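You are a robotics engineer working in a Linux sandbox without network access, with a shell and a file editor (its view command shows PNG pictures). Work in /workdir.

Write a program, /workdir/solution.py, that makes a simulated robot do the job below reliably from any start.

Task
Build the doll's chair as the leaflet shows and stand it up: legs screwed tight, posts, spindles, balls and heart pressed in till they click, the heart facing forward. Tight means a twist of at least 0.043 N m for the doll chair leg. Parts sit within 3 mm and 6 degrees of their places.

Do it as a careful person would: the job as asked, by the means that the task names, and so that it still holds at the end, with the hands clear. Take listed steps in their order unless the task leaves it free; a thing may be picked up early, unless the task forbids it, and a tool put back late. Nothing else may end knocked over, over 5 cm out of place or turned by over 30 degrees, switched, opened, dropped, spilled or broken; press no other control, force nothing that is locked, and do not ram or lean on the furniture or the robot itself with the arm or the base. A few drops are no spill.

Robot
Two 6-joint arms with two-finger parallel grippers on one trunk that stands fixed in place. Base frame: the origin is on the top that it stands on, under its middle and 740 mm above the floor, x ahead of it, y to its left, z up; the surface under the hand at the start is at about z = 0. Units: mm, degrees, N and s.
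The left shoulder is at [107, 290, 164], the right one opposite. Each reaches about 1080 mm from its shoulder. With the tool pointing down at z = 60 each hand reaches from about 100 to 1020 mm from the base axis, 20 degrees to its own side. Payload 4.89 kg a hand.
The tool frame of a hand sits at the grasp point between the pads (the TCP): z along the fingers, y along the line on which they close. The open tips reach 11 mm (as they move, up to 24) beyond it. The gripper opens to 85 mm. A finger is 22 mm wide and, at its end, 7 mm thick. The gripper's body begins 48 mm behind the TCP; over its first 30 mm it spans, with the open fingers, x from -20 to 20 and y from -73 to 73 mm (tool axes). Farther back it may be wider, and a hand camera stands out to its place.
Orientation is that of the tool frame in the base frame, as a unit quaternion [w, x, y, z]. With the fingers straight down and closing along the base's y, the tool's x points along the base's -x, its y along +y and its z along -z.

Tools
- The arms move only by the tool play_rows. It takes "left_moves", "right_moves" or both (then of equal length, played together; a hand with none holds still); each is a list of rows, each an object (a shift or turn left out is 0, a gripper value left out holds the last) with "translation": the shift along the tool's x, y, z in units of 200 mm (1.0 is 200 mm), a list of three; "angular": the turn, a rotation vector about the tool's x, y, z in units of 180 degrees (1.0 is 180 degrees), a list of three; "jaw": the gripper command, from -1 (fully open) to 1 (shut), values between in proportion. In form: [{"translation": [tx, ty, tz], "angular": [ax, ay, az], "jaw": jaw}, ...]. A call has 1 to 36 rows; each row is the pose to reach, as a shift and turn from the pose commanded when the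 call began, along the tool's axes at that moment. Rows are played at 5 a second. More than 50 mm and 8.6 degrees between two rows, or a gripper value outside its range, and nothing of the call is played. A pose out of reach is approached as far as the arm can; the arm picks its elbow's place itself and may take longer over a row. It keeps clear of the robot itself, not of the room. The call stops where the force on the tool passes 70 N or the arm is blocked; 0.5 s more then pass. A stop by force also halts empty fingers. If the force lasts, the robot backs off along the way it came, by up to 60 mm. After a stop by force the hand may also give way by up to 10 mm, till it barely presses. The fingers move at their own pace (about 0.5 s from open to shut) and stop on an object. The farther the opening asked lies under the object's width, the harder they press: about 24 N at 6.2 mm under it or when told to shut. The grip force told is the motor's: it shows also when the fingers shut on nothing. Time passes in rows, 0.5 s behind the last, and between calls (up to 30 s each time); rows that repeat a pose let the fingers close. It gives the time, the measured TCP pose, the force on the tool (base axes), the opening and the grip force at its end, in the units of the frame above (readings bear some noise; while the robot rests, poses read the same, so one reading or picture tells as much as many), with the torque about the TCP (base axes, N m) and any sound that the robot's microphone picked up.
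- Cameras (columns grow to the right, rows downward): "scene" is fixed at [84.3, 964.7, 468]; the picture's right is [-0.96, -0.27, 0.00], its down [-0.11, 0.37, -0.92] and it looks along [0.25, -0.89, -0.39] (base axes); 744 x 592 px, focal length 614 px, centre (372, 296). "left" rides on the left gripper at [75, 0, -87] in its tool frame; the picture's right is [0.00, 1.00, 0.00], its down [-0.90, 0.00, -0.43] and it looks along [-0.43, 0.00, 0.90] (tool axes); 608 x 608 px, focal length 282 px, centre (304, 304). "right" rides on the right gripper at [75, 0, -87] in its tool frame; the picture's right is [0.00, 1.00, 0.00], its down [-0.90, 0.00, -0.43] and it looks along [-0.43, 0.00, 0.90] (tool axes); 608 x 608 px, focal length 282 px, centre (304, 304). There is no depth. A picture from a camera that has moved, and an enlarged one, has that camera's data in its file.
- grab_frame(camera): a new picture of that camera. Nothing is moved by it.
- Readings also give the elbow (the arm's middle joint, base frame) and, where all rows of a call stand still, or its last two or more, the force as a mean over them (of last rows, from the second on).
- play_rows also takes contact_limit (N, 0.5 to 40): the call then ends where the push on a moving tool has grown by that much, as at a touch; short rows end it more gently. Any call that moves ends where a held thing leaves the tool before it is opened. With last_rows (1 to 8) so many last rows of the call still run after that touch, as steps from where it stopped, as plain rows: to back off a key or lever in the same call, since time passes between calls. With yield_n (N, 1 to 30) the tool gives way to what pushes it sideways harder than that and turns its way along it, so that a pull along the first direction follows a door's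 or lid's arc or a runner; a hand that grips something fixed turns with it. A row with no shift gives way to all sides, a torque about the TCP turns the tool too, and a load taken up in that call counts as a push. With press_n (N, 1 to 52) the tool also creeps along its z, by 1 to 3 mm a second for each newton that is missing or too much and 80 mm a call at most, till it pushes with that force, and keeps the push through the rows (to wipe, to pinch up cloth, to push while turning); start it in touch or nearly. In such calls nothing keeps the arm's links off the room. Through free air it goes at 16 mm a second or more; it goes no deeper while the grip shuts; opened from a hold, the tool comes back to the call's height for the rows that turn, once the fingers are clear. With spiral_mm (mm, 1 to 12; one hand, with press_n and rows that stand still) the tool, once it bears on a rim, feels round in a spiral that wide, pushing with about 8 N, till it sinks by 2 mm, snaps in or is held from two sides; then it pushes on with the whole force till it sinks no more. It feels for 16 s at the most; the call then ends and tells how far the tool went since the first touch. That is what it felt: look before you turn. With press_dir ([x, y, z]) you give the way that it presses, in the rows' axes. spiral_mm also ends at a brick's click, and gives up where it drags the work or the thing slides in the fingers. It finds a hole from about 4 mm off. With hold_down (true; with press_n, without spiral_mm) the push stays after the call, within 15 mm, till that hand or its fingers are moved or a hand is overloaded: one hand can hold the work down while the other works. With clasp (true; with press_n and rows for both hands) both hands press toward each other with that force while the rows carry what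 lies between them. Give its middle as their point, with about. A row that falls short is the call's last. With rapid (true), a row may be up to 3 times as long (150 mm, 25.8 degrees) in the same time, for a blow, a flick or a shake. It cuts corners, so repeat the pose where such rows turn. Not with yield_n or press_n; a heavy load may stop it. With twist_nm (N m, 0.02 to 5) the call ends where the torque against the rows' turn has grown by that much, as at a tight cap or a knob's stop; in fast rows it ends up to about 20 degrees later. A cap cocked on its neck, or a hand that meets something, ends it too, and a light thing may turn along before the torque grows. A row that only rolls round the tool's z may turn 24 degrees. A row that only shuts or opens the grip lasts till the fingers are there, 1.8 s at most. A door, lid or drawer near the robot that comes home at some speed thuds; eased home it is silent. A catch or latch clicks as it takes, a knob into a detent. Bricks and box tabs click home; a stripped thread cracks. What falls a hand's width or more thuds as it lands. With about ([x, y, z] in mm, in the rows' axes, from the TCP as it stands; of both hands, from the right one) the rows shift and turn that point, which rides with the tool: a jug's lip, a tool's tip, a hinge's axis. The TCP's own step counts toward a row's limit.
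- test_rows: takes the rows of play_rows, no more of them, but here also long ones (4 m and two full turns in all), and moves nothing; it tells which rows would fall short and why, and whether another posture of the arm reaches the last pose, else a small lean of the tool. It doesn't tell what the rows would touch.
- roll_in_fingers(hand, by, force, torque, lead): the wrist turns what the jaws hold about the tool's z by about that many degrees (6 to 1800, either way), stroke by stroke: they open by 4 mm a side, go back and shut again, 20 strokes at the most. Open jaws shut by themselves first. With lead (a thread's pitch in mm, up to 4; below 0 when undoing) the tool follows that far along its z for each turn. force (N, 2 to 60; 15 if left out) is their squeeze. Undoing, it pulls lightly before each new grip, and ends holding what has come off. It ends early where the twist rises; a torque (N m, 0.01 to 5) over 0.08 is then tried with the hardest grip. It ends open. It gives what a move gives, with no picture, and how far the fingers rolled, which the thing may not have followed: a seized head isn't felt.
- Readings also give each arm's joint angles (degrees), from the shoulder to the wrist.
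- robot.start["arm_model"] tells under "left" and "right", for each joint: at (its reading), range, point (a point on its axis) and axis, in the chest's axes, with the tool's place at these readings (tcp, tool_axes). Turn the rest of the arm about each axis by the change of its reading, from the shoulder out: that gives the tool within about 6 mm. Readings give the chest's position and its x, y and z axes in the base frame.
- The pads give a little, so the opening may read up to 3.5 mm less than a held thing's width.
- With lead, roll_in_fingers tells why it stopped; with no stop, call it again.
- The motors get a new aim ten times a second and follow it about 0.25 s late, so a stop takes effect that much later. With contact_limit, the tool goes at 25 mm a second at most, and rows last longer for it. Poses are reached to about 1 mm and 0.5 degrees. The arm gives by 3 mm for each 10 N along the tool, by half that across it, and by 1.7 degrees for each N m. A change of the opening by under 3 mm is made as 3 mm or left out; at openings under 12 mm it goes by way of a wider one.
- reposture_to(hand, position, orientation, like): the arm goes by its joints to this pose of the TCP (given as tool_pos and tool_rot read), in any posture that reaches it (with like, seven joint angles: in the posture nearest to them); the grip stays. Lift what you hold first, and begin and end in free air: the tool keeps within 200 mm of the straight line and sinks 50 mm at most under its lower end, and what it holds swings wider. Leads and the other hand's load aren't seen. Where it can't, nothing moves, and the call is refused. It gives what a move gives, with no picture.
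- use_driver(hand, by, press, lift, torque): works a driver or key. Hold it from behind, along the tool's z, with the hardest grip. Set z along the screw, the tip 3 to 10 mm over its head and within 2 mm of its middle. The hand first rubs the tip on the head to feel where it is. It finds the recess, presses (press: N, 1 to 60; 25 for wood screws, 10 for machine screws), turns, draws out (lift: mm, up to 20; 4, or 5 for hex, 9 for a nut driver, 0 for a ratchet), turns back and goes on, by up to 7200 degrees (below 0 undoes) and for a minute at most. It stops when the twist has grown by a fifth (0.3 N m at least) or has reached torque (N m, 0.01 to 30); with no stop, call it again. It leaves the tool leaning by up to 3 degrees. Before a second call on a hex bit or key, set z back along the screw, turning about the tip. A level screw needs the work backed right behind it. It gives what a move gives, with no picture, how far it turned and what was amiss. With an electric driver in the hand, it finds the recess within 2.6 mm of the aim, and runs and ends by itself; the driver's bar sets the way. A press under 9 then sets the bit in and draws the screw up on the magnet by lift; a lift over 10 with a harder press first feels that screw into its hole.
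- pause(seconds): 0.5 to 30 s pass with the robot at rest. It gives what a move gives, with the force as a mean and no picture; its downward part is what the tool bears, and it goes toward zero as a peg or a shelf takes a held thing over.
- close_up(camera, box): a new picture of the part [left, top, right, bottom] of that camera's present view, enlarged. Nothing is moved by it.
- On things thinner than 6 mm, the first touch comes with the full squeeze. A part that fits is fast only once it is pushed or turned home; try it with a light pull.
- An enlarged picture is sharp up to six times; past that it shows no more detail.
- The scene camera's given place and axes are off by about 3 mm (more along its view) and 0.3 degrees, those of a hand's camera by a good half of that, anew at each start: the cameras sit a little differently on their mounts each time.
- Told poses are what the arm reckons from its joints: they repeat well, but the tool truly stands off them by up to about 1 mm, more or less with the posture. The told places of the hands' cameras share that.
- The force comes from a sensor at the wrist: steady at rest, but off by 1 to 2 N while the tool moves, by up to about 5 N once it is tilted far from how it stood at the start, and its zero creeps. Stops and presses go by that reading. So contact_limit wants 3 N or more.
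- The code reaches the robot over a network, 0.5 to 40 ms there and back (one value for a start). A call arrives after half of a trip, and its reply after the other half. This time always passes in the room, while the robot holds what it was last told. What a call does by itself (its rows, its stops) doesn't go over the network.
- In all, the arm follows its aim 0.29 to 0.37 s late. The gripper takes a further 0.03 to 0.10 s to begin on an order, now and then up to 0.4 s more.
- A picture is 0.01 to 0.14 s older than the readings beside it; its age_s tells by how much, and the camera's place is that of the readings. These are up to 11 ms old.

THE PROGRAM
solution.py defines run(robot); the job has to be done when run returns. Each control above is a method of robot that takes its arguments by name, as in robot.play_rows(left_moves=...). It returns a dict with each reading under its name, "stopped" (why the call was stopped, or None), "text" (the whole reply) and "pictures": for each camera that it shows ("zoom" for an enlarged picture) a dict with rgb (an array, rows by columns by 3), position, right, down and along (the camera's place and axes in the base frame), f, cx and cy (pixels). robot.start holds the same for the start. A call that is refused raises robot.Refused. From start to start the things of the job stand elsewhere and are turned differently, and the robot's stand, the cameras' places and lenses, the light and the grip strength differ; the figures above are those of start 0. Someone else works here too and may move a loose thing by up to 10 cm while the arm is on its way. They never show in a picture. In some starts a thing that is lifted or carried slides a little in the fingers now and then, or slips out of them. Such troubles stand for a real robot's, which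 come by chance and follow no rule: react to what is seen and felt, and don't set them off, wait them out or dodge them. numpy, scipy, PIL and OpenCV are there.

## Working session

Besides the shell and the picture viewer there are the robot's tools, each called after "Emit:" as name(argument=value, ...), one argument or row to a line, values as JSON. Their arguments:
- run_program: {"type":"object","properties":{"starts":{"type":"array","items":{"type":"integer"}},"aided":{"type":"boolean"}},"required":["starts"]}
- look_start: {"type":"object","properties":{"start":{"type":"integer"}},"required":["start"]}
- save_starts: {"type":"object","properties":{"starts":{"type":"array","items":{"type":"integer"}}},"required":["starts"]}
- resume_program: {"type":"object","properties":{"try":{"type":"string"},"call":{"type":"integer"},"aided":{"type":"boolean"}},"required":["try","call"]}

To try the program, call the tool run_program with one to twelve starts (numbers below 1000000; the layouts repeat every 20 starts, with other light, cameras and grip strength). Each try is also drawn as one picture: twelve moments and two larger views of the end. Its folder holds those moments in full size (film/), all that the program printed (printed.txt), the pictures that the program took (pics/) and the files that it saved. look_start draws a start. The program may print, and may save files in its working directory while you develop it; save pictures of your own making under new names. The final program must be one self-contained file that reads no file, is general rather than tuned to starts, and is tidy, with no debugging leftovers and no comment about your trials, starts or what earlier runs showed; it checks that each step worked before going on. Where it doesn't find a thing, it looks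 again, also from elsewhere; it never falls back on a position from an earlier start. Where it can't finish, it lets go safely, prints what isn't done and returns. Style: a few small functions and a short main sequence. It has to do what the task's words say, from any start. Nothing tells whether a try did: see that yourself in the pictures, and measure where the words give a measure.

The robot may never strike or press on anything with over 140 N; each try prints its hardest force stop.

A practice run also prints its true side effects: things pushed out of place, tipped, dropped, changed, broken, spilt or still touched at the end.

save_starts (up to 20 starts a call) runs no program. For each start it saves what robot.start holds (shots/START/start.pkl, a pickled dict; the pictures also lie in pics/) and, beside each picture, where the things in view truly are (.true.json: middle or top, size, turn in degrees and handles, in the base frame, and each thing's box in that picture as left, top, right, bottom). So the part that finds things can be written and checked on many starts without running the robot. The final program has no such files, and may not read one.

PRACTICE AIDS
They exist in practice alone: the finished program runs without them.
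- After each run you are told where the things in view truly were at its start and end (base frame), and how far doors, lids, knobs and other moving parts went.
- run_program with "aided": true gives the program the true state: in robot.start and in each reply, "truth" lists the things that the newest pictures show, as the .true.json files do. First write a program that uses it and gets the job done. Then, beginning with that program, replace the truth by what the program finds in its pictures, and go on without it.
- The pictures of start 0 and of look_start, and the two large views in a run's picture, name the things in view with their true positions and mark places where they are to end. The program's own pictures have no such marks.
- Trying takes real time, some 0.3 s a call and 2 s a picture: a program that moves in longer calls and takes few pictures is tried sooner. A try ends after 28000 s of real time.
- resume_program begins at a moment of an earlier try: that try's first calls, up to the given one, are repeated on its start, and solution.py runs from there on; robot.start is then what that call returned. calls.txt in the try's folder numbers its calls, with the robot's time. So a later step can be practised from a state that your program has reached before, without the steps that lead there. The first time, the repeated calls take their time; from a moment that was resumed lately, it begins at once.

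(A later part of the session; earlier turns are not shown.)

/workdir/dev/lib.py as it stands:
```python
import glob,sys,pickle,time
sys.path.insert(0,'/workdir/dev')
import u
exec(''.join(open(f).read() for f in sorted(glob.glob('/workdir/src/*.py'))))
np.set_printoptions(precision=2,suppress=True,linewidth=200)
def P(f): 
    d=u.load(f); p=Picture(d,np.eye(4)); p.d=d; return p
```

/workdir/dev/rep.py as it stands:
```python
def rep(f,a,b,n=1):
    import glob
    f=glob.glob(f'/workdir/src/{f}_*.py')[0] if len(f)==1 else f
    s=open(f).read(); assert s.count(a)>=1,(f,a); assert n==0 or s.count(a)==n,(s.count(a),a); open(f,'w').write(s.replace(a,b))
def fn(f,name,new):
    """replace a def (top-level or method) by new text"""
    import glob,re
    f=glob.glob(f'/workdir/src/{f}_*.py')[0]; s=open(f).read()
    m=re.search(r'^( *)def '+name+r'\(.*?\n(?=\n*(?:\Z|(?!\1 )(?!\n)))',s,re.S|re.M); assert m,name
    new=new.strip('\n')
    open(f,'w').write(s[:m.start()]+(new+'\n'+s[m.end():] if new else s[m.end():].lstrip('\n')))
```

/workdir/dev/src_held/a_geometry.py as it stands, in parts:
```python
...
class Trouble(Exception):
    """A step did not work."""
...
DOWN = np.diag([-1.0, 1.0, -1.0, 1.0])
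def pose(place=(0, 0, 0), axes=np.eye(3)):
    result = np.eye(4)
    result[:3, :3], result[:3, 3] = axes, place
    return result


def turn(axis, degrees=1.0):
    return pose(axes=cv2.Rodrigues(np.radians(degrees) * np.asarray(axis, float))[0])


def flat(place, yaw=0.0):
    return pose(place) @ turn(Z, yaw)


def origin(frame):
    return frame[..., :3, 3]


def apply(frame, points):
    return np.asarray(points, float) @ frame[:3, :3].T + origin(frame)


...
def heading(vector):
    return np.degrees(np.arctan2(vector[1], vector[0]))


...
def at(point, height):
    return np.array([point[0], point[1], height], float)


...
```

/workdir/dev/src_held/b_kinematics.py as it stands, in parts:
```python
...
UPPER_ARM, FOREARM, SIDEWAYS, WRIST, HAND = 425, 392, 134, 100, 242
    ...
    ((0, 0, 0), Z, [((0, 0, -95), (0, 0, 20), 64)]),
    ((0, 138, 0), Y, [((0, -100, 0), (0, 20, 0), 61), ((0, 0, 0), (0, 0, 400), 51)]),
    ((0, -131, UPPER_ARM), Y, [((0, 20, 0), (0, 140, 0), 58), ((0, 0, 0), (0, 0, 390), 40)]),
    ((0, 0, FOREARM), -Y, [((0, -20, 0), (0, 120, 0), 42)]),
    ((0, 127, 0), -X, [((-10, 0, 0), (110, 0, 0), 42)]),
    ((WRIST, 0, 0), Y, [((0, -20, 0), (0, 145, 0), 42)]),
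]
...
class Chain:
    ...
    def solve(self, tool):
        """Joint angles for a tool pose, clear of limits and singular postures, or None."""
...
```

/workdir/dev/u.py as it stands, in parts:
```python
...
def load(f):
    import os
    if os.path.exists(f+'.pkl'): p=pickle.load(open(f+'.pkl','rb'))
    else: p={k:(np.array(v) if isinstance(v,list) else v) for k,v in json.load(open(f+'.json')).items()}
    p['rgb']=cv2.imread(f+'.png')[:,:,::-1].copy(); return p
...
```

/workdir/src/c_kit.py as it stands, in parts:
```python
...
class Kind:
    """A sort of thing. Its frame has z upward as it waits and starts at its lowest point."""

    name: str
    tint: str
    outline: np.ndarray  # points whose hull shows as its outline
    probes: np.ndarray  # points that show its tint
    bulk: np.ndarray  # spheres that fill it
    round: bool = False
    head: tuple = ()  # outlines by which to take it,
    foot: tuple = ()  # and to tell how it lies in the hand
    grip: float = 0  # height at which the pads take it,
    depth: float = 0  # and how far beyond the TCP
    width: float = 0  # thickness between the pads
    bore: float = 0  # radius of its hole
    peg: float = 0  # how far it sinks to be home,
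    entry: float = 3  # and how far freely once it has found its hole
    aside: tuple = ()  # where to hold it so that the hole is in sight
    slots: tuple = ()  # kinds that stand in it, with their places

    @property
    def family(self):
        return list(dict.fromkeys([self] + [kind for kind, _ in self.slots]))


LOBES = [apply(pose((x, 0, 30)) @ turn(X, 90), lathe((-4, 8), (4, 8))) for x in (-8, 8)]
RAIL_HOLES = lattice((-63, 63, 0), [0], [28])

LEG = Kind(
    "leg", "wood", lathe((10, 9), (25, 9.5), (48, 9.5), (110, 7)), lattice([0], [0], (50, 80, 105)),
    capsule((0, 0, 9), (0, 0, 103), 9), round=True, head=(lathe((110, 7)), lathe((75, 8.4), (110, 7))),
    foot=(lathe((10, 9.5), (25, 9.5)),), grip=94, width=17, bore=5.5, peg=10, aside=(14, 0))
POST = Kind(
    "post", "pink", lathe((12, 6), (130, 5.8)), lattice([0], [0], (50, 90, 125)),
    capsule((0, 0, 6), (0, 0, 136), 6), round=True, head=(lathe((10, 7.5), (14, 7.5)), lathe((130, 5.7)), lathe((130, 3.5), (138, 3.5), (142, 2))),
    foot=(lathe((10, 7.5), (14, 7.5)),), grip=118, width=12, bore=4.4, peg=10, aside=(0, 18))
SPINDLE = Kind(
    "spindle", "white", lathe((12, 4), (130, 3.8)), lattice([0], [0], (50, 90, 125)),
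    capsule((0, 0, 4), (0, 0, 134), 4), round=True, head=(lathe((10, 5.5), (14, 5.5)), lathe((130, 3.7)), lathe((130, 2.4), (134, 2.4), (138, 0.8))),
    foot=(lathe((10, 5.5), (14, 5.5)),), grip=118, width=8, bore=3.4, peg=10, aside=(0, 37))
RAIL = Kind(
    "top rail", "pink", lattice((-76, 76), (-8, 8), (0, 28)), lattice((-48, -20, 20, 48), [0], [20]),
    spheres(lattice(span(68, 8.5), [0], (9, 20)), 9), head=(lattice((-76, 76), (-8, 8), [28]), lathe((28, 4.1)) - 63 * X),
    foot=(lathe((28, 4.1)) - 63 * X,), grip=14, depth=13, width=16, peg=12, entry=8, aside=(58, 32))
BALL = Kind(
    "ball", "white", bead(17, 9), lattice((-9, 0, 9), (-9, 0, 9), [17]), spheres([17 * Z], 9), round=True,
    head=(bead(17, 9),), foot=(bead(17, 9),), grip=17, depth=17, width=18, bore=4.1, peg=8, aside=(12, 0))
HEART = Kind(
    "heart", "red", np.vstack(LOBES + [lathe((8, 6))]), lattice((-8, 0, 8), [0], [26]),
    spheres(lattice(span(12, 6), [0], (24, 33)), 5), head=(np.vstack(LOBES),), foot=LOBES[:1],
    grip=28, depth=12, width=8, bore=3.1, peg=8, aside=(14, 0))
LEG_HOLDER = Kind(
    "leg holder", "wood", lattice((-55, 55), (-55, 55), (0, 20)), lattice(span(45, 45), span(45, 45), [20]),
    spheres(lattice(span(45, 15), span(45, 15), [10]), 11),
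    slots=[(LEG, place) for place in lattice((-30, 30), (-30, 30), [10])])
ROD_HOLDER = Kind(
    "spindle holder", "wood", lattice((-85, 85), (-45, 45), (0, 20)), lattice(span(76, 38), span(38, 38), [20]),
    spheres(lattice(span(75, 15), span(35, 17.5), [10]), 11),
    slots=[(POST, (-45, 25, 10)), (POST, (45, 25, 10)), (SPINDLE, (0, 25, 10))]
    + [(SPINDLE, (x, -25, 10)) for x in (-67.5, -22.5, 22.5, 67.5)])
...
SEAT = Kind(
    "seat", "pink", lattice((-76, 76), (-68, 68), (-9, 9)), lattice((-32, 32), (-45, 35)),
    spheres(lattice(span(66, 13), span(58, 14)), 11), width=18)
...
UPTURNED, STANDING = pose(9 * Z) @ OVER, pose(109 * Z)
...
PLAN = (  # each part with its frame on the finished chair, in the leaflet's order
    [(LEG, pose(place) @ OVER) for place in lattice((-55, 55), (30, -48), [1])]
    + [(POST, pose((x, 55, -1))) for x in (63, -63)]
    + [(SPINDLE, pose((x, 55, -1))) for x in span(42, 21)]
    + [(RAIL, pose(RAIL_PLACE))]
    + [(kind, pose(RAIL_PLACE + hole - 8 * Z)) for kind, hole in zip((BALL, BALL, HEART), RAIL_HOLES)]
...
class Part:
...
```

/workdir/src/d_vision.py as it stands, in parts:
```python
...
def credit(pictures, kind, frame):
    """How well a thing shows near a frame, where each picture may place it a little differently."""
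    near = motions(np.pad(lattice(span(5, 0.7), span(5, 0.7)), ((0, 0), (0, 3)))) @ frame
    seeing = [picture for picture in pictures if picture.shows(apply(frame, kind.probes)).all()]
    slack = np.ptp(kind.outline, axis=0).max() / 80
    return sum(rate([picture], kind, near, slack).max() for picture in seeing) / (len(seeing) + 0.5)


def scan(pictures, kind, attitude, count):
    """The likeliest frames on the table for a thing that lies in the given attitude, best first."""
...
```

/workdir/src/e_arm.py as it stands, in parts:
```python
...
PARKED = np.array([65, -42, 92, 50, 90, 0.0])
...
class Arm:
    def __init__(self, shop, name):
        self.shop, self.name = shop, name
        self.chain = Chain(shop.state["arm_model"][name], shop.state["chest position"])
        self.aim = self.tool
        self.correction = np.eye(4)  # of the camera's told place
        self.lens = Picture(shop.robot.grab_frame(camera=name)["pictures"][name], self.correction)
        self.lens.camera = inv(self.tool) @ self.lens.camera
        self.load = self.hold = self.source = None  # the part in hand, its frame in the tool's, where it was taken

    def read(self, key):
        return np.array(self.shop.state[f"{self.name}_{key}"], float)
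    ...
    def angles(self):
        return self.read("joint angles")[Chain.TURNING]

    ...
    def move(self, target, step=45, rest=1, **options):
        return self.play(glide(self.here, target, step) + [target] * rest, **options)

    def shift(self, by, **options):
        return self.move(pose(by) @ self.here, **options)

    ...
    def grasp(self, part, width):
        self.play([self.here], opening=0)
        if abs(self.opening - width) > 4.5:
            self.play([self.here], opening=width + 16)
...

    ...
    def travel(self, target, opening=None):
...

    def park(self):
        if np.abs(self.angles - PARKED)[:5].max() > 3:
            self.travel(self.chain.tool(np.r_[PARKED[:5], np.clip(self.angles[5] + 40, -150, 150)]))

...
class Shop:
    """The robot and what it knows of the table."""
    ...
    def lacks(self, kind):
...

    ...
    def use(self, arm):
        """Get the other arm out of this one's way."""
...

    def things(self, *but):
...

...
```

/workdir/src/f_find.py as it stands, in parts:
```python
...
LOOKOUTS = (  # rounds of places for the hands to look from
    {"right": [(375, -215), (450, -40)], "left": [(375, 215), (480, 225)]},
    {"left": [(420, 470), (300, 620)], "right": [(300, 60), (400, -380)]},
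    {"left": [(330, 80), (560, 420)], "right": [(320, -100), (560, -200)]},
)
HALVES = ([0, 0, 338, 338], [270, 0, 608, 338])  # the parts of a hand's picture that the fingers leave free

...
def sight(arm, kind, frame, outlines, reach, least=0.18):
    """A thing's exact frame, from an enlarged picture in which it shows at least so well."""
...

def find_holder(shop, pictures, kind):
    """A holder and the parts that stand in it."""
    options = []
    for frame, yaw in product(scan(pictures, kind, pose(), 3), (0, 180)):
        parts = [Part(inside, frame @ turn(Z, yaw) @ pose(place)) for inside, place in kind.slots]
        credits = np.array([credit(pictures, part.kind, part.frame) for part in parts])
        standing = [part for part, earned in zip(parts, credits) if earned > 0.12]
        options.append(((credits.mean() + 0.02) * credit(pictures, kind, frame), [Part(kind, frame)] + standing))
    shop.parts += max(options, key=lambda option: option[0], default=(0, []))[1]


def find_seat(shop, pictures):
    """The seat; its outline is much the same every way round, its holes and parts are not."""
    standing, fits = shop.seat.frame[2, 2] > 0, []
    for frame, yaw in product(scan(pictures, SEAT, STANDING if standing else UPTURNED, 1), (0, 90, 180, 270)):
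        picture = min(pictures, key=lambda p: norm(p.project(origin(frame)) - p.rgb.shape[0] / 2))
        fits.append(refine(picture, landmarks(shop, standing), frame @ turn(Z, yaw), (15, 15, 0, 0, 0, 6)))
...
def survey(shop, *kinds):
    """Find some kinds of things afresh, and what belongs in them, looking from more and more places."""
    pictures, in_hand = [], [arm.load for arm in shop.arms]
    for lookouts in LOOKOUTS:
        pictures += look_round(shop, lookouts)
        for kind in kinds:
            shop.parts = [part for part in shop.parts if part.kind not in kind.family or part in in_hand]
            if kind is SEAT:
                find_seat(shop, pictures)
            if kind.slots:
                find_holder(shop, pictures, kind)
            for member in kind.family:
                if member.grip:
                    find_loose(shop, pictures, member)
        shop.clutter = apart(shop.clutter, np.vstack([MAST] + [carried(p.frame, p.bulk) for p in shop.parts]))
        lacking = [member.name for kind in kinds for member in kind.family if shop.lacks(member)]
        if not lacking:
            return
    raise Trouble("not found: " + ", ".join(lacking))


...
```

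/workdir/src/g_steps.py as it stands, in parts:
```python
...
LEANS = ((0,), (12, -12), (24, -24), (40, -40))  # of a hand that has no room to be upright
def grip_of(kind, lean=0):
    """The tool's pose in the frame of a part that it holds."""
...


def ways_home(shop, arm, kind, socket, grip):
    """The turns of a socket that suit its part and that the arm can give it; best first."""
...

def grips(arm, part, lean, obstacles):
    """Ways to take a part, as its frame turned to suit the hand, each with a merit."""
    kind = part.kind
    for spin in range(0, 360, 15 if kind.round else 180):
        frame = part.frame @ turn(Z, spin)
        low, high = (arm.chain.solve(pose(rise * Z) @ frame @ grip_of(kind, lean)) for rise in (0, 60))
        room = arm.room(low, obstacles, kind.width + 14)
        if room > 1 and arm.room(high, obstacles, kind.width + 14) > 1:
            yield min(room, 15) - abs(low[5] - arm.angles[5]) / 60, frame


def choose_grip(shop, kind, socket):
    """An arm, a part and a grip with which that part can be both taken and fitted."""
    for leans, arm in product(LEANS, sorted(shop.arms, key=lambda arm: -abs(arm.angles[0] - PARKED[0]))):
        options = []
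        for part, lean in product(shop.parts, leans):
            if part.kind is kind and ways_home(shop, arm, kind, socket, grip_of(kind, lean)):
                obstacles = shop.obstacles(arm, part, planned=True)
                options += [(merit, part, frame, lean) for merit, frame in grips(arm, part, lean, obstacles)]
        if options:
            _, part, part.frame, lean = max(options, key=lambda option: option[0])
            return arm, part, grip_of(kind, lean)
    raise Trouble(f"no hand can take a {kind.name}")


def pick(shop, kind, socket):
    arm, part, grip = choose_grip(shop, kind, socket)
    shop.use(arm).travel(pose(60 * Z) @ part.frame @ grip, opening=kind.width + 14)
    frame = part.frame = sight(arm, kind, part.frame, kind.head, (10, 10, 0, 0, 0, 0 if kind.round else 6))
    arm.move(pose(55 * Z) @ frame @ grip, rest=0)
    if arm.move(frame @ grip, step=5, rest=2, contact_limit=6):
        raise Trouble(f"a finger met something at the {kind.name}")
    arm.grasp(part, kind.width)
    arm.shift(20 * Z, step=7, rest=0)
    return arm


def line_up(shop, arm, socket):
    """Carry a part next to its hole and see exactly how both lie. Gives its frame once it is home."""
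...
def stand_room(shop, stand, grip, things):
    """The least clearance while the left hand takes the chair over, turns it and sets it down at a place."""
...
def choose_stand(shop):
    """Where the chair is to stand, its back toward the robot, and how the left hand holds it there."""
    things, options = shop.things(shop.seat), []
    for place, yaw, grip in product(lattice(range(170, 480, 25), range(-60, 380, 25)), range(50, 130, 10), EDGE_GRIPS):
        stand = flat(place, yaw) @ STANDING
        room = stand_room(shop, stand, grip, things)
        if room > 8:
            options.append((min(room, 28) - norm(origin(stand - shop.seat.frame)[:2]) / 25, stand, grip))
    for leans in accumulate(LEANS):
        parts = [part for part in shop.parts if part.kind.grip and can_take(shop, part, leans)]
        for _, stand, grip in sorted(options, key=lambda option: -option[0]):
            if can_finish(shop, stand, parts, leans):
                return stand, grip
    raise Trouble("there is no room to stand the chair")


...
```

View /workdir/dev/m.jpg

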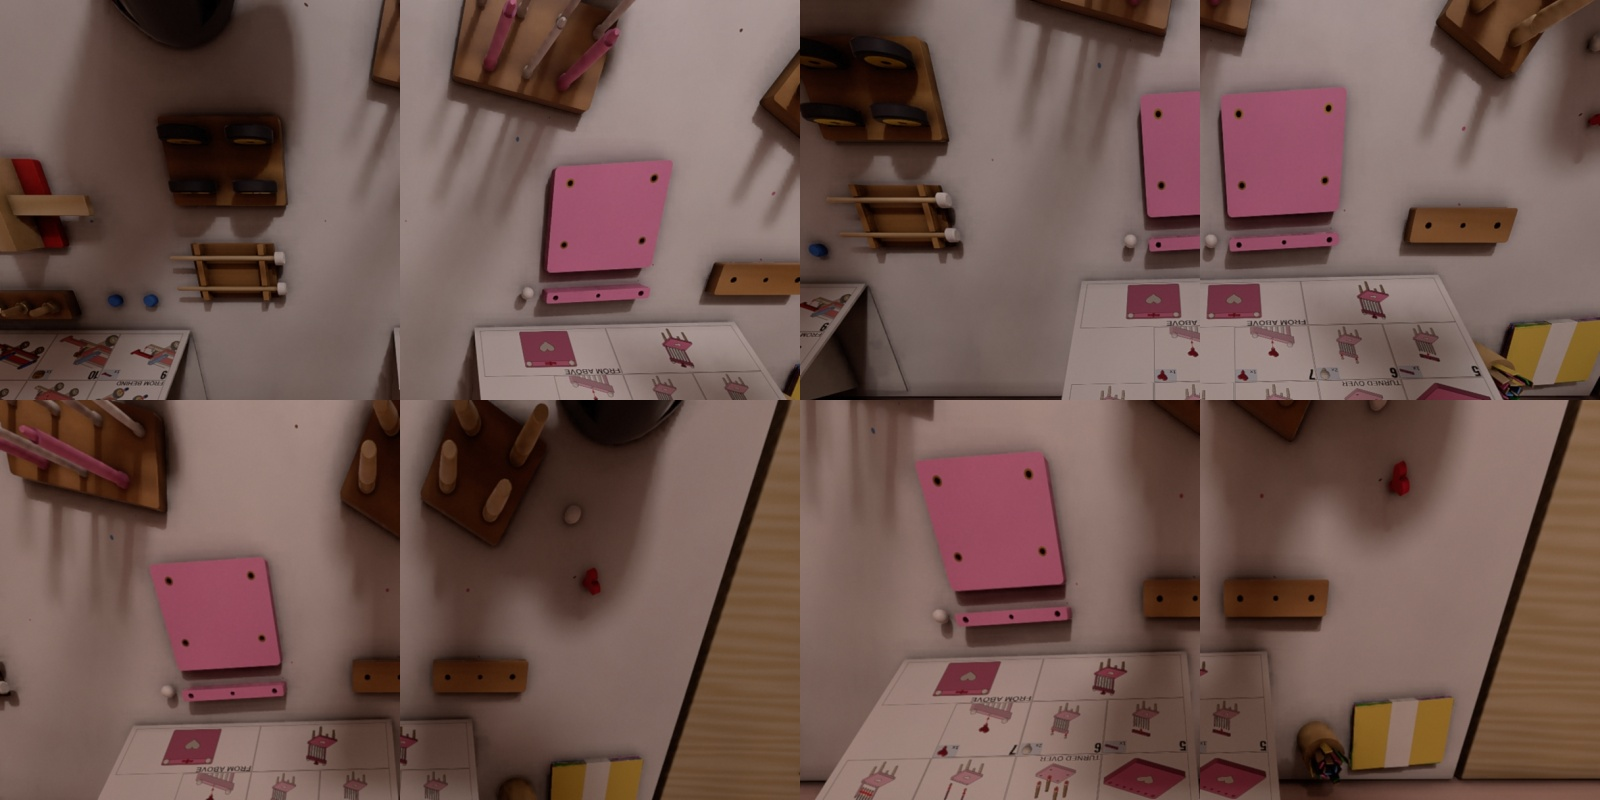

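```bash
cd /workdir/dev; python3 - <<'E'
from rep import *
rep('b','''    ((0, 138, 0), Y, [((0, -100, 0), (0, 20, 0), 61), ((0, 0, 0), (0, 0, 400), 51)]),
    ((0, -131, UPPER_ARM), Y, [((0, 20, 0), (0, 140, 0), 58), ((0, 0, 0), (0, 0, 390), 40)]),
    ((0, 0, FOREARM), -Y, [((0, -20, 0), (0, 120, 0), 42)]),
    ((0, 127, 0), -X, [((-10, 0, 0), (110, 0, 0), 42)]),
''','''    ((0, 138, 0), Y, [((0, -100, 0), (0, -40, 0), 61)] + [((0, y, 0), (0, y, UPPER_ARM), 61) for y in (-20, 20)]),
    ((0, -131, UPPER_ARM), Y, [((0, y, 0), (0, y, FOREARM - 10), 60) for y in (-20, 20)]),
    ((0, 0, FOREARM), -Y, [((0, 60, 0), (0, 120, 0), 50)]),
    ((0, 127, 0), -X, [((-15, 0, 0), (105, 0, 0), 50)]),
''')
rep('f','''    {"right": [(375, -215), (450, -40)], "left": [(375, 215), (480, 225)]},
    {"left": [(420, 470), (300, 620)], "right": [(300, 60), (400, -380)]},
    {"left": [(330, 80), (560, 420)], "right": [(320, -100), (560, -200)]},
''','''    {"right": [(280, -160), (430, -40)], "left": [(280, 190), (440, 225)]},
    {"right": [(240, -210), (330, 160)], "left": [(240, 220), (340, -100)]},
    {"right": [(400, -380), (560, -200)], "left": [(300, 620), (520, 450)]},
''')
rep('e','''        self.load = self.hold = self.source = None  # the part in hand, its frame in the tool's, where it was taken
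''','''        self.load = self.hold = self.source = None  # the part in hand, its frame in the tool's, where it was taken
        self.tried = []  # poses at which it has reached for parts
''')
fn('g','grips','''
def grips(arm, part, lean, obstacles):
    """Ways to take a part, as its frame turned to suit the hand, each with a merit."""
    kind = part.kind
    for spin in range(0, 360, 15 if kind.round else 180):
        frame = part.frame @ turn(Z, spin)
        tool = frame @ grip_of(kind, lean)
        low, high = arm.chain.solve(tool), arm.chain.solve(tool @ pose(-60 * Z))
        room = arm.room(low, obstacles, kind.width + 14)
        if room > 1 and arm.room(high, obstacles, kind.width + 14) > 1:
            failures = sum(np.allclose(tool, earlier, atol=(0.7, 0.7, 0.7, 20)) for earlier in arm.tried)
            yield min(room, 15) - np.abs(low - arm.angles)[[0, 5]] @ (1 / 20, 1 / 60) - 20 * failures, frame
''')
fn('g','choose_grip','''
def choose_grip(shop, kind, socket):
    """An arm, a part and a grip with which that part can be both taken and fitted."""
    for leans in LEANS:
        options = []
        for arm, lean in product(shop.arms, leans):
            for part in shop.parts if ways_home(shop, arm, kind, socket, grip_of(kind, lean)) else []:
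                if part.kind is kind:
                    obstacles = shop.obstacles(arm, part, planned=True)
                    options += [(merit, arm, part, frame, lean) for merit, frame in grips(arm, part, lean, obstacles)]
        if options:
            _, arm, part, part.frame, lean = max(options, key=lambda option: option[0])
            return arm, part, grip_of(kind, lean)
    raise Trouble(f"no hand can take a {kind.name}")
''')
fn('g','pick','''
def pick(shop, kind, socket):
    arm, part, grip = choose_grip(shop, kind, socket)
    arm.tried.append(part.frame @ grip)
    shop.use(arm).travel(part.frame @ grip @ pose(-60 * Z), opening=kind.width + 14)
    frame = part.frame = sight(arm, kind, part.frame, kind.head, (10, 10, 0, 0, 0, 0 if kind.round else 6))
    arm.move(frame @ grip @ pose(-55 * Z), rest=0)
    if arm.move(frame @ grip, step=5, rest=2, contact_limit=6):
        raise Trouble(f"the hand did not get to the {kind.name}")
    arm.grasp(part, kind.width)
    arm.shift(20 * Z, step=7, rest=0)
    return arm
''')
fn('f','find_holder','''
def find_holder(shop, pictures, kind):
    """A holder and the parts that stand or lean in it."""
    def merit(frame):
        parts = np.mean([credit(pictures, inside, frame @ pose(place)) for inside, place in kind.slots])
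        return (parts + 0.02) * credit(pictures, kind, frame)

    frames = [frame @ turn(Z, yaw) for frame, yaw in product(scan(pictures, kind, pose(), 3), (0, 180))]
    for frame in sorted(frames, key=merit)[-1:]:
        shop.parts.append(Part(kind, frame))
        for inside, place in kind.slots:
            stances = frame @ pose(at(place, 20)) @ TILTS @ pose((place[2] - 20) * Z)
            credits = [credit(pictures, inside, stance) - 0.1 * (stance[2, 2] < 0.999) for stance in stances]
            if max(credits) > 0.12 and shop.lacks(inside):
                shop.parts.append(Part(inside, stances[np.argmax(credits)]))
''')
rep('f','''HALVES = (''','''TILTS = np.array([pose()] + [turn(apply(turn(Z, way), X), tilt) for way in range(0, 360, 15) for tilt in (9, 15)])
HALVES = (''')
rep('f','''                if member.grip:
''','''                if member in (RAIL, BALL, HEART):
''')
E
cat > t5.py <<'E'
# offline planning check on true layouts
from lib import *
import json
KN={'seat':SEAT,'leg':LEG,'post':POST,'spindle':SPINDLE,'rail':RAIL,'finial':BALL,'heart':HEART}
class Fake:
    def __init__(s,st): s.start=st
    def grab_frame(s,camera): return s.start
def world(i):
    st=pickle.load(open(f'/workdir/shots/{i}/start.pkl','rb')); shop=Shop(Fake(st)); T={}
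    for f in glob.glob(f'/workdir/shots/{i}/pics/*.true.json'):
        for t in json.load(open(f))['things']: T[t['name'],tuple(t['centre'])]=t
    for t in T.values():
        k=KN.get(t['name'].split()[-1])
        if k is SEAT: shop.seat.frame=flat(at(t['centre'],0),t['yaw'])@UPTURNED; shop.parts.append(shop.seat)
        elif k: shop.parts.append(Part(k,flat(at(t['centre'],t['foot_top_z'][0]),t['yaw'])))
    L=np.array([origin(p.frame) for p in shop.parts if p.kind is LEG]); shop.parts.append(Part(LEG_HOLDER,flat(at(L.mean(0),0),heading(L[1]-L[0]))))
    Q=np.array([origin(p.frame) for p in shop.parts if p.kind is POST]); shop.parts.append(Part(ROD_HOLDER,flat(at(Q.mean(0),0),heading(Q[1]-Q[0]))@pose(-25*Y)))
    for n in('left','right'): st[n+'_joint angles']=np.insert(PARKED+(n=='left'),2,0)
    return shop
if __name__=='__main__':
  for i in map(int,sys.argv[1:]):
    shop=world(i); t0=time.time(); out=[]
    for n,(kind,socket) in enumerate(PLAN):
        try:
            if n==4:
                stand,grip=choose_stand(shop); out.append(f'| {origin(shop.seat.frame)[:2]}->{origin(stand)[:2]} {heading(stand[:,0]):.0f} room{stand_room(shop,stand,grip,shop.things(shop.seat)):.0f}|')
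                shop.seat.frame=stand
            if not any(p.kind is kind for p in shop.parts): out.append('?')
            else:
                arm,part,g=choose_grip(shop,kind,socket); shop.parts.remove(part); out.append(f"{kind.name[0]}{arm.name[0].upper()}"+('' if g[2,2]<-.999 else f"{np.degrees(np.arccos(-g[2,2])):.0f}"))
        except Trouble as e: out.append(f'!!{e} {[origin(p.frame)[:2].tolist() for p in shop.parts if p.kind is kind]}')
        shop.seat.fitted.append((kind,socket))
    print(i,f'{time.time()-t0:.0f}s',*out,flush=True)
E
python3 t5.py $(seq 0 9) > o1.txt 2>&1 & python3 t5.py $(seq 10 19) > o2.txt 2>&1; wait; cat o1.txt o2.txt
python3 - <<'E'
from t5 import *
s=world(0)
for L in LOOKOUTS:
    for a in s.arms:
        for p in L[a.name]:
            q=a.chain.solve(pose(at(p,430))@DOWN); print(a.name,p,q,round(a.room(q,s.obstacles(a,planned=True),85)))
E
```

```text
0 9s lR lR lR lR | [283.  86.]->[270.  90.] 60 room29| pL pL sL sL sL sL sL tR bR ? hL
1 23s lR lR lR lR | [341. 111.]->[470. 265.] 70 room38| pL pR sL sL sL sL sL tL bR bL hR
2 18s lR lR lR lR | [346.  37.]->[320.  40.] 60 room38| pL pL sL sL sL sL sL tR bR bL hL
3 19s lR lR lR lR | [398.  85.]->[445.  90.] 50 room38| pL pL sL sL sL sL sL tR bR bR hR
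4 27s lR lR lR lR | [323.  18.]->[470. 165.] 50 room31| pL pL sL sL sL sR sL tR bR bR hL
5 14s lR lR lR lR | [400. 141.]->[395. 165.] 50 room38| pL pL sL sL sL sL sL tR bR bL hR
6 16s lR lR lR lL | [352.  95.]->[345.  90.] 50 room38| pL pL sL sL sL sL sL tL bR bL hL
7 18s lR lR lR lR | [324. -12.]->[320. -10.] 50 room38| pL pL sL sL sL sL sL tR bR bL hL
8 12s lR lR lR lR | [340.  67.]->[345.  65.] 60 room34| pL pL sL sL sL sL sL tL bR bL hR
9 13s lR lR lR lR | [388. -20.]->[395. -10.] 50 room38| pL pL sL sL sL sL sL tR bL bL hL
10 11s lR lR lR lR | [274. -35.]->[295. -35.] 60 room35| pL pL sL sL sL sL sL tR bR bR hL
11 9s lR lR lR lR | [361.  58.]->[345.  40.] 80 room29| pL pL sL sL sL sL sL tL bL bL hR
12 16s lR lR lR lL | [380. 186.]->[170. -10.] 50 room31| pL pL sL sL sL sL sL tR bR bR hL
13 16s lR lL lR12 lR24 | [398. 289.]->[395. 290.] 60 room36| pL pR sR sL sL sL sL tL bL bL hL
14 12s lR lR lR lR | [374.  21.]->[370.  40.] 60 room31| pL pL sL sL sL sL sL tR bL bR hL
15 13s lR lR lR lR | [374.  24.]->[370.  15.] 80 room31| pL pL sL sL sL sL sL tL bL bL hL
16 15s lR lR lR lR | [381.  20.]->[345. -10.] 50 room28| pL pL sL sL sL sL sL tL bR bR hL
17 23s lR lR lR lR | [359.  68.]->[470. 265.] 50 room38| pL pL sL sL sL sL sL tL bR bL hL
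18 14s lR lR lR lR | [352.  82.]->[345.  65.] 70 room38| pL pL sL sL sL sL sL tR bR bR hL
19 13s lR lR lR lR | [276.  -5.]->[445. 165.] 100 room30| pL pL sL sL sL sL sL tR bR bL hR
left (280, 190) [ 21.38 -25.52  96.99  71.47  90.    21.38] 79
left (440, 225) [  8.88 -10.31  87.04  76.73  90.     8.88] 69
right (280, -160) [ 26.6  -22.36  95.29  72.93  90.    26.6 ] 85
right (430, -40) [31.14  4.08 73.52 77.6  90.   31.14] 93
left (240, 220) [ 18.15 -32.59 100.09  67.5   90.    18.15] 73
left (340, -100) [48.59 12.85 63.31 76.16 90.   48.59] 102
right (240, -210) [ 20.43 -31.49  99.67  68.18  90.    20.43] 76
right (330, 160) [52.95 20.57 53.1  73.67 90.   52.95] 100
left (300, 620) [-65.22 -26.35  97.41  71.06  90.   -65.22] -13
left (520, 450) [-20.64  -5.63  83.08  77.45  90.   -20.64] 33
right (400, -380) [-16.34 -22.12  95.15  73.04  90.   -16.34] 47
right (560, -200) [ 9.55  6.34 71.03 77.37 90.    9.55] 70
```

```bash
cd /workdir/dev; python3 - <<'E'
from rep import *
rep('g','''            yield min(room, 15) - np.abs(low - arm.angles)[[0, 5]] @ (1 / 20, 1 / 60) - 20 * failures, frame
''','''            effort = norm(origin(tool - arm.chain.base)) / 150 + abs(low[5] - arm.angles[5]) / 60 + arm.parked
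            yield min(room, 15) - effort - 20 * failures, frame
''')
rep('e','''    def park(self):
        if np.abs(self.angles - PARKED)[:5].max() > 3:
''','''    @property
    def parked(self):
        return np.abs(self.angles - PARKED)[:5].max() < 3

    def park(self):
        if not self.parked:
''')
rep('g','''            options.append((min(room, 28) - norm(origin(stand - shop.seat.frame)[:2]) / 25, stand, grip))
''','''            effort = norm(origin(stand - shop.seat.frame)[:2]) + abs(yaw - 90)
            options.append((min(room, 28) - effort / 25, stand, grip))
''')
E
./mk
```

```text
1281 solution.py
```

Emit:
run_program(
  starts=[24,33,38,30,52,77],
  aided=true,
)

```text
start 24: the program crashed; ended at 643 s after 312 calls; force stops 0; side effects: ch leg is still touched; picture: runs/026_start24/film.png
truly, at the start (base frame, mm): doll chair seat middle [323.0, 18.0, 9.0], turned 93.0 degrees; chair top rail middle [426.0, 24.0, 14.0], turned -87.0 degrees; doll chair leg middle [133.0, 243.0, 66.0], turned -118.0 degrees; doll chair leg middle [205.0, 276.0, 65.0], turned -118.0 degrees; doll chair leg middle [177.0, 223.0, 65.0], turned -118.0 degrees; chair back post middle [173.0, -66.0, 81.0], turned 78.0 degrees; chair back post middle [154.0, -154.0, 81.0], turned 78.0 degrees; chair spindle middle [163.0, -110.0, 79.0], turned 78.0 degrees; chair spindle middle [128.0, -34.0, 79.0], turned 78.0 degrees; chair spindle middle [119.0, -78.0, 79.0], turned 78.0 degrees; chair spindle middle [110.0, -122.0, 79.0], turned 78.0 degrees; chair spindle middle [101.0, -166.0, 79.0], turned 78.0 degrees; chair ball finial middle [207.0, 378.0, 13.0], turned -29.0 degrees; chair ball finial middle [426.0, -79.0, 13.0], turned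 -14.0 degrees; wooden heart middle [281.0, 412.0, 19.0], turned 24.0 degrees; chair leaflet middle [576.0, 56.0, 133.0], turned -89.0 degrees
truly, at the end (base frame, mm): doll chair seat middle [419.0, 336.0, 206.0], turned 99.0 degrees; chair top rail middle [426.0, 24.0, 14.0], turned -87.0 degrees; doll chair leg middle [364.0, 385.0, 259.0], turned -142.0 degrees; doll chair leg middle [441.0, 398.0, 257.0], turned -126.0 degrees; doll chair leg middle [458.0, 289.0, 261.0], turned -157.0 degrees; doll chair leg middle [382.0, 277.0, 264.0], turned -156.0 degrees; chair back post middle [173.0, -66.0, 81.0], turned 78.0 degrees; chair spindle middle [163.0, -110.0, 79.0], turned 78.0 degrees; chair spindle middle [128.0, -34.0, 79.0], turned 78.0 degrees; chair ball finial middle [207.0, 378.0, 13.0], turned -29.0 degrees; chair ball finial middle [426.0, -79.0, 13.0], turned -14.0 degrees; wooden heart middle [281.0, 412.0, 19.0], turned 24.0 degrees; knob holder middle [405.0, 273.0, 10.0], turned -90.0 degrees; craft stick bundle middle [615.0, 348.0, 57.0], turned 90.0 degrees; chair leaflet middle [576.0, 56.0, 133.0], turned -89.0 degrees; leg holder middle [164.0, 264.0, 10.0], turned -118.0 degrees
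the left arm has no free way; looking again
Traceback (most recent call last):
  File "solution.py", line 1156, in persist
    return step(shop, *arguments)
  File "solution.py", line 1230, in g
    t=time.time(); r=f(*a,**k); after(r,time.time()-t,*a,**k); return r
                     ~^^^^^^^^
  File "solution.py", line 1132, in stand_up
    taker.travel(way[-1] @ pose(-55 * Z), opening=60)
    ~~~~~~~~~~~~^^^^^^^^^^^^^^^^^^^^^^^^^^^^^^^^^^^^^
  File "solution.py", line 627, in travel
    postures = self.route(goal, opening or self.opening)
  File "solution.py", line 621, in route
    raise Trouble(f"the {self.name} arm has no free way")
<run_path>.Trouble: the left arm has no free way

During handling of the above exception, another exception occurred:

Traceback (most recent call last):
  File "solution.py", line 1281, in run
    _run(_Robot(robot))
    ~~~~^^^^^^^^^^^^^^^
  File "solution.py", line 1190, in run
    build(shop)
    ~~~~~^^^^^^
  File "solution.py", line 1182, in build
    persist(shop, stand_up)
    ~~~~~~~^^^^^^^^^^^^^^^^
  File "solution.py", line 1161, in persist
    survey(shop, SEAT, *groups)
    ~~~~~~^^^^^^^^^^^^^^^^^^^^^
  File "solution.py", line 1230, in g
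    t=time.time(); r=f(*a,**k); after(r,time.time()-t,*a,**k); return r
                     ~^^^^^^^^
  File "solution.py", line 799, in survey
    find_seat(shop, pictures)
    ~~~~~~~~~^^^^^^^^^^^^^^^^
  File "solution.py", line 750, in find_seat
    for frame, yaw in product(scan(pictures, SEAT, STANDING if standing else UPTURNED, 1), (0, 90, 180, 270)):
                              ~~~~^^^^^^^^^^^^^^^^^^^^^^^^^^^^^^^^^^^^^^^^^^^^^^^^^^^^^^^
  File "solution.py", line 406, in scan
    votes = shown & np.array([picture.tinted(kind.tint, cells) for picture in pictures])
            ~~~~~~^~~~~~~~~~~~~~~~~~~~~~~~~~~~~~~~~~~~~~~~~~~~~~~~~~~~~~~~~~~~~~~~~~~~~~
TypeError: ufunc 'bitwise_and' not supported for the input types, and the inputs could not be safely coerced to any supported types according to the casting rule ''safe''

start 33: the program ran to its end; ended at 1115 s after 592 calls; force stops 0; side effects: none; picture: runs/026_start33/film.png
truly, at the start (base frame, mm): doll chair seat middle [399.0, 289.0, 9.0], turned 88.0 degrees; chair top rail middle [198.0, 209.0, 14.0], turned -154.0 degrees; doll chair leg middle [193.0, 489.0, 65.0], turned -68.0 degrees; doll chair leg middle [215.0, 434.0, 65.0], turned -68.0 degrees; doll chair leg middle [248.0, 512.0, 65.0], turned -68.0 degrees; doll chair leg middle [271.0, 457.0, 65.0], turned -68.0 degrees; chair back post middle [373.0, 52.0, 81.0], turned 94.0 degrees; chair back post middle [379.0, -38.0, 81.0], turned 94.0 degrees; chair spindle middle [376.0, 7.0, 79.0], turned 94.0 degrees; chair spindle middle [322.0, 71.0, 79.0], turned 94.0 degrees; chair spindle middle [325.0, 26.0, 79.0], turned 94.0 degrees; chair spindle middle [328.0, -19.0, 79.0], turned 94.0 degrees; chair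 spindle middle [331.0, -64.0, 79.0], turned 94.0 degrees; chair ball finial middle [277.0, 594.0, 13.0], turned 175.0 degrees; chair ball finial middle [359.0, 617.0, 13.0], turned -144.0 degrees; wooden heart middle [496.0, 612.0, 19.0], turned 131.0 degrees
truly, at the end (base frame, mm): doll chair seat middle [398.0, 291.0, 109.0], turned 93.0 degrees; chair top rail middle [343.0, 289.0, 252.0], turned -88.0 degrees; doll chair leg middle [443.0, 348.0, 55.0], turned -58.0 degrees; doll chair leg middle [448.0, 238.0, 55.0], turned -102.0 degrees; doll chair leg middle [370.0, 235.0, 55.0], turned -58.0 degrees; doll chair leg middle [365.0, 345.0, 55.0], turned -88.0 degrees; chair back post middle [340.0, 352.0, 179.0], turned 92.0 degrees; chair back post middle [345.0, 226.0, 179.0], turned 91.0 degrees; chair spindle middle [341.0, 331.0, 177.0], turned 136.0 degrees; chair spindle middle [345.0, 247.0, 177.0], turned 121.0 degrees; chair spindle middle [342.0, 310.0, 177.0], turned 167.0 degrees; chair spindle middle [344.0, 268.0, 177.0], turned 121.0 degrees; chair spindle middle [343.0, 289.0, 177.0], turned 136.0 degrees; chair ball finial middle [345.0, 226.0, 271.0], turned 105.0 degrees; chair ball finial middle [341.0, 352.0, 271.0], turned 171.0 degrees; wooden heart middle [343.0, 289.0, 277.0], turned 92.0 degrees
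the ball is not where it was; looking again
The chair is built.

start 38: the program ran to its end; ended at 1011 s after 571 calls; force stops 0; side effects: none; picture: runs/026_start38/film.png
truly, at the start (base frame, mm): doll chair seat middle [352.0, 82.0, 9.0], turned 87.0 degrees; chair top rail middle [183.0, 50.0, 14.0], turned 79.0 degrees; doll chair leg middle [169.0, 319.0, 65.0], turned -86.0 degrees; doll chair leg middle [173.0, 259.0, 65.0], turned -86.0 degrees; doll chair leg middle [229.0, 323.0, 65.0], turned -86.0 degrees; doll chair leg middle [233.0, 263.0, 65.0], turned -86.0 degrees; chair back post middle [266.0, -145.0, 81.0], turned 65.0 degrees; chair back post middle [227.0, -227.0, 81.0], turned 65.0 degrees; chair spindle middle [246.0, -186.0, 79.0], turned 65.0 degrees; chair spindle middle [230.0, -104.0, 79.0], turned 65.0 degrees; chair spindle middle [211.0, -145.0, 79.0], turned 65.0 degrees; chair spindle middle [192.0, -185.0, 79.0], turned 65.0 degrees; chair spindle middle [173.0, -226.0, 79.0], turned 65.0 degrees; chair ball finial middle [498.0, 174.0, 13.0], turned -97.0 degrees; chair ball finial middle [480.0, -21.0, 13.0], turned -60.0 degrees; wooden heart middle [288.0, 206.0, 19.0], turned 62.0 degrees
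truly, at the end (base frame, mm): doll chair seat middle [372.0, 67.0, 109.0], turned 89.0 degrees; chair top rail middle [317.0, 68.0, 252.0], turned 89.0 degrees; doll chair leg middle [419.0, 11.0, 55.0], turned -79.0 degrees; doll chair leg middle [341.0, 13.0, 55.0], turned -74.0 degrees; chair back post middle [315.0, 5.0, 179.0], turned 86.0 degrees; chair back post middle [318.0, 131.0, 179.0], turned 88.0 degrees; chair spindle middle [317.0, 89.0, 177.0], turned 87.0 degrees; chair spindle middle [318.0, 110.0, 177.0], turned 72.0 degrees; chair spindle middle [316.0, 47.0, 177.0], turned 72.0 degrees; chair spindle middle [317.0, 68.0, 177.0], turned 102.0 degrees; chair spindle middle [316.0, 26.0, 177.0], turned 86.0 degrees; chair ball finial middle [316.0, 5.0, 271.0], turned -100.0 degrees; chair ball finial middle [318.0, 131.0, 271.0], turned 44.0 degrees; wooden heart middle [317.0, 68.0, 277.0], turned 90.0 degrees
The chair is built.

start 30: the program ran to its end; ended at 231 s after 110 calls; force stops 0; side effects: none; picture: runs/026_start30/film.png
truly, at the start (base frame, mm): doll chair seat middle [274.0, -35.0, 9.0], turned 109.0 degrees; chair top rail middle [439.0, -67.0, 14.0], turned 108.0 degrees; doll chair leg middle [169.0, 237.0, 65.0], turned -96.0 degrees; doll chair leg middle [163.0, 177.0, 65.0], turned -96.0 degrees; doll chair leg middle [229.0, 231.0, 65.0], turned -96.0 degrees; doll chair leg middle [223.0, 171.0, 65.0], turned -96.0 degrees; chair back post middle [242.0, -203.0, 81.0], turned 78.0 degrees; chair back post middle [224.0, -291.0, 81.0], turned 78.0 degrees; chair spindle middle [233.0, -247.0, 79.0], turned 78.0 degrees; chair spindle middle [198.0, -170.0, 79.0], turned 78.0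 degrees; chair spindle middle [189.0, -214.0, 79.0], turned 78.0 degrees; chair spindle middle [179.0, -258.0, 79.0], turned 78.0 degrees; chair spindle middle [170.0, -302.0, 79.0], turned 78.0 degrees; chair ball finial middle [445.0, 192.0, 13.0], turned 64.0 degrees; chair ball finial middle [154.0, -37.0, 13.0], turned -110.0 degrees; wooden heart middle [425.0, 59.0, 19.0], turned 55.0 degrees
truly, at the end (base frame, mm): doll chair seat middle [274.0, -35.0, 9.0], turned 109.0 degrees; chair top rail middle [439.0, -67.0, 14.0], turned 108.0 degrees; doll chair leg middle [169.0, 237.0, 65.0], turned -96.0 degrees; doll chair leg middle [163.0, 177.0, 65.0], turned -96.0 degrees; doll chair leg middle [334.0, -149.0, 14.0], turned -176.0 degrees; doll chair leg middle [223.0, 171.0, 65.0], turned -96.0 degrees; chair back post middle [242.0, -203.0, 81.0], turned 78.0 degrees; chair back post middle [224.0, -291.0, 81.0], turned 78.0 degrees; chair spindle middle [233.0, -247.0, 79.0], turned 78.0 degrees; chair spindle middle [198.0, -170.0, 79.0], turned 78.0 degrees; chair spindle middle [189.0, -214.0, 79.0], turned 78.0 degrees; chair spindle middle [179.0, -258.0, 79.0], turned 78.0 degrees; chair spindle middle [176.0, -306.0, 79.0], turned 78.0 degrees; chair ball finial middle [445.0, 192.0, 13.0], turned 64.0 degrees; chair ball finial middle [154.0, -37.0, 13.0], turned -110.0 degrees; wooden heart middle [425.0, 59.0, 19.0], turned 55.0 degrees
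the leg slipped out of the fingers; looking again
Stopped: not found: leg. Not fitted: leg, leg, leg, leg, post, post, spindle, spindle, spindle, spindle, spindle, top rail, ball, ball, heart.

start 52: the program ran to its end; ended at 986 s after 524 calls; force stops 0; side effects: none; picture: runs/026_start52/film.png
truly, at the start (base frame, mm): doll chair seat middle [380.0, 186.0, 9.0], turned 89.0 degrees; chair top rail middle [486.0, 145.0, 14.0], turned 86.0 degrees; doll chair leg middle [300.0, 422.0, 65.0], turned -91.0 degrees; doll chair leg middle [299.0, 362.0, 65.0], turned -91.0 degrees; doll chair leg middle [360.0, 421.0, 65.0], turned -91.0 degrees; doll chair leg middle [359.0, 361.0, 65.0], turned -91.0 degrees; chair back post middle [358.0, -5.0, 81.0], turned 123.0 degrees; chair back post middle [407.0, -80.0, 81.0], turned 123.0 degrees; chair spindle middle [382.0, -42.0, 79.0], turned 123.0 degrees; chair spindle middle [304.0, -13.0, 79.0], turned 123.0 degrees; chair spindle middle [328.0, -51.0, 79.0], turned 123.0 degrees; chair spindle middle [352.0, -88.0, 79.0], turned 123.0 degrees; chair spindle middle [377.0, -126.0, 79.0], turned 123.0 degrees; chair ball finial middle [219.0, 261.0, 13.0], turned 128.0 degrees; chair ball finial middle [376.0, 303.0, 13.0], turned 147.0 degrees; wooden heart middle [267.0, 207.0, 19.0], turned 23.0 degrees
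truly, at the end (base frame, mm): doll chair seat middle [170.0, -15.0, 109.0], turned 60.0 degrees; chair top rail middle [486.0, 145.0, 14.0], turned 86.0 degrees; doll chair leg middle [116.0, -47.0, 55.0], turned -74.0 degrees; doll chair leg middle [239.0, 8.0, 55.0], turned -105.0 degrees; doll chair leg middle [183.0, -86.0, 55.0], turned -80.0 degrees; chair back post middle [90.0, -41.0, 179.0], turned 59.0 degrees; chair back post middle [154.0, 67.0, 179.0], turned 30.0 degrees; chair spindle middle [101.0, -23.0, 177.0], turned 149.0 degrees; chair spindle middle [143.0, 49.0, 177.0], turned 149.0 degrees; chair spindle middle [133.0, 31.0, 177.0], turned -180.0 degrees; chair spindle middle [122.0, 13.0, 177.0], turned -151.0 degrees; chair spindle middle [112.0, -5.0, 177.0], turned -151.0 degrees; chair ball finial middle [219.0, 261.0, 13.0], turned 128.0 degrees; chair ball finial middle [376.0, 303.0, 13.0], turned 147.0 degrees; wooden heart middle [267.0, 207.0, 19.0], turned 23.0 degrees
no hand can take a top rail; looking again
no hand can take a top rail; looking again
Stopped: no hand can take a top rail. Not fitted: top rail, ball, ball, heart.

start 77: the program ran to its end; ended at 893 s after 392 calls; force stops 0; side effects: none; picture: runs/026_start77/film.png
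truly, at the start (base frame, mm): doll chair seat middle [359.0, 68.0, 9.0], turned 92.0 degrees; chair top rail middle [167.0, 38.0, 14.0], turned -155.0 degrees; doll chair leg middle [163.0, 279.0, 65.0], turned -77.0 degrees; doll chair leg middle [176.0, 221.0, 65.0], turned -77.0 degrees; doll chair leg middle [222.0, 293.0, 65.0], turned -77.0 degrees; doll chair leg middle [235.0, 234.0, 65.0], turned -77.0 degrees; chair back post middle [399.0, -113.0, 81.0], turned 114.0 degrees; chair back post middle [436.0, -195.0, 81.0], turned 114.0 degrees; chair spindle middle [417.0, -154.0, 79.0], turned 114.0 degrees; chair spindle middle [344.0, -113.0, 79.0], turned 114.0 degrees; chair spindle middle [363.0, -154.0, 79.0], turned 114.0 degrees; chair spindle middle [381.0, -195.0, 79.0], turned 114.0 degrees; chair spindle middle [399.0, -236.0, 79.0], turned 114.0 degrees; chair ball finial middle [202.0, 369.0, 13.0], turned -97.0 degrees; chair ball finial middle [470.0, -7.0, 13.0], turned -52.0 degrees; wooden heart middle [369.0, 176.0, 19.0], turned -157.0 degrees
truly, at the end (base frame, mm): doll chair seat middle [361.0, 67.0, 9.0], turned 90.0 degrees; chair top rail middle [167.0, 38.0, 14.0], turned -155.0 degrees; doll chair leg middle [313.0, 122.0, 63.0], turned -91.0 degrees; doll chair leg middle [391.0, 12.0, 63.0], turned -106.0 degrees; doll chair leg middle [391.0, 122.0, 63.0], turned -105.0 degrees; doll chair leg middle [313.0, 12.0, 63.0], turned -106.0 degrees; chair back post middle [399.0, -113.0, 81.0], turned 114.0 degrees; chair back post middle [436.0, -195.0, 81.0], turned 114.0 degrees; chair spindle middle [417.0, -154.0, 79.0], turned 114.0 degrees; chair spindle middle [344.0, -113.0, 79.0], turned 114.0 degrees; chair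 spindle middle [363.0, -154.0, 79.0], turned 114.0 degrees; chair spindle middle [381.0, -195.0, 79.0], turned 114.0 degrees; chair spindle middle [399.0, -236.0, 79.0], turned 114.0 degrees; chair ball finial middle [202.0, 369.0, 13.0], turned -97.0 degrees; chair ball finial middle [470.0, -7.0, 13.0], turned -52.0 degrees; wooden heart middle [369.0, 176.0, 19.0], turned -157.0 degrees
Stopped: not found: ball. Not fitted: post, post, spindle, spindle, spindle, spindle, spindle, top rail, ball, ball, heart.
```

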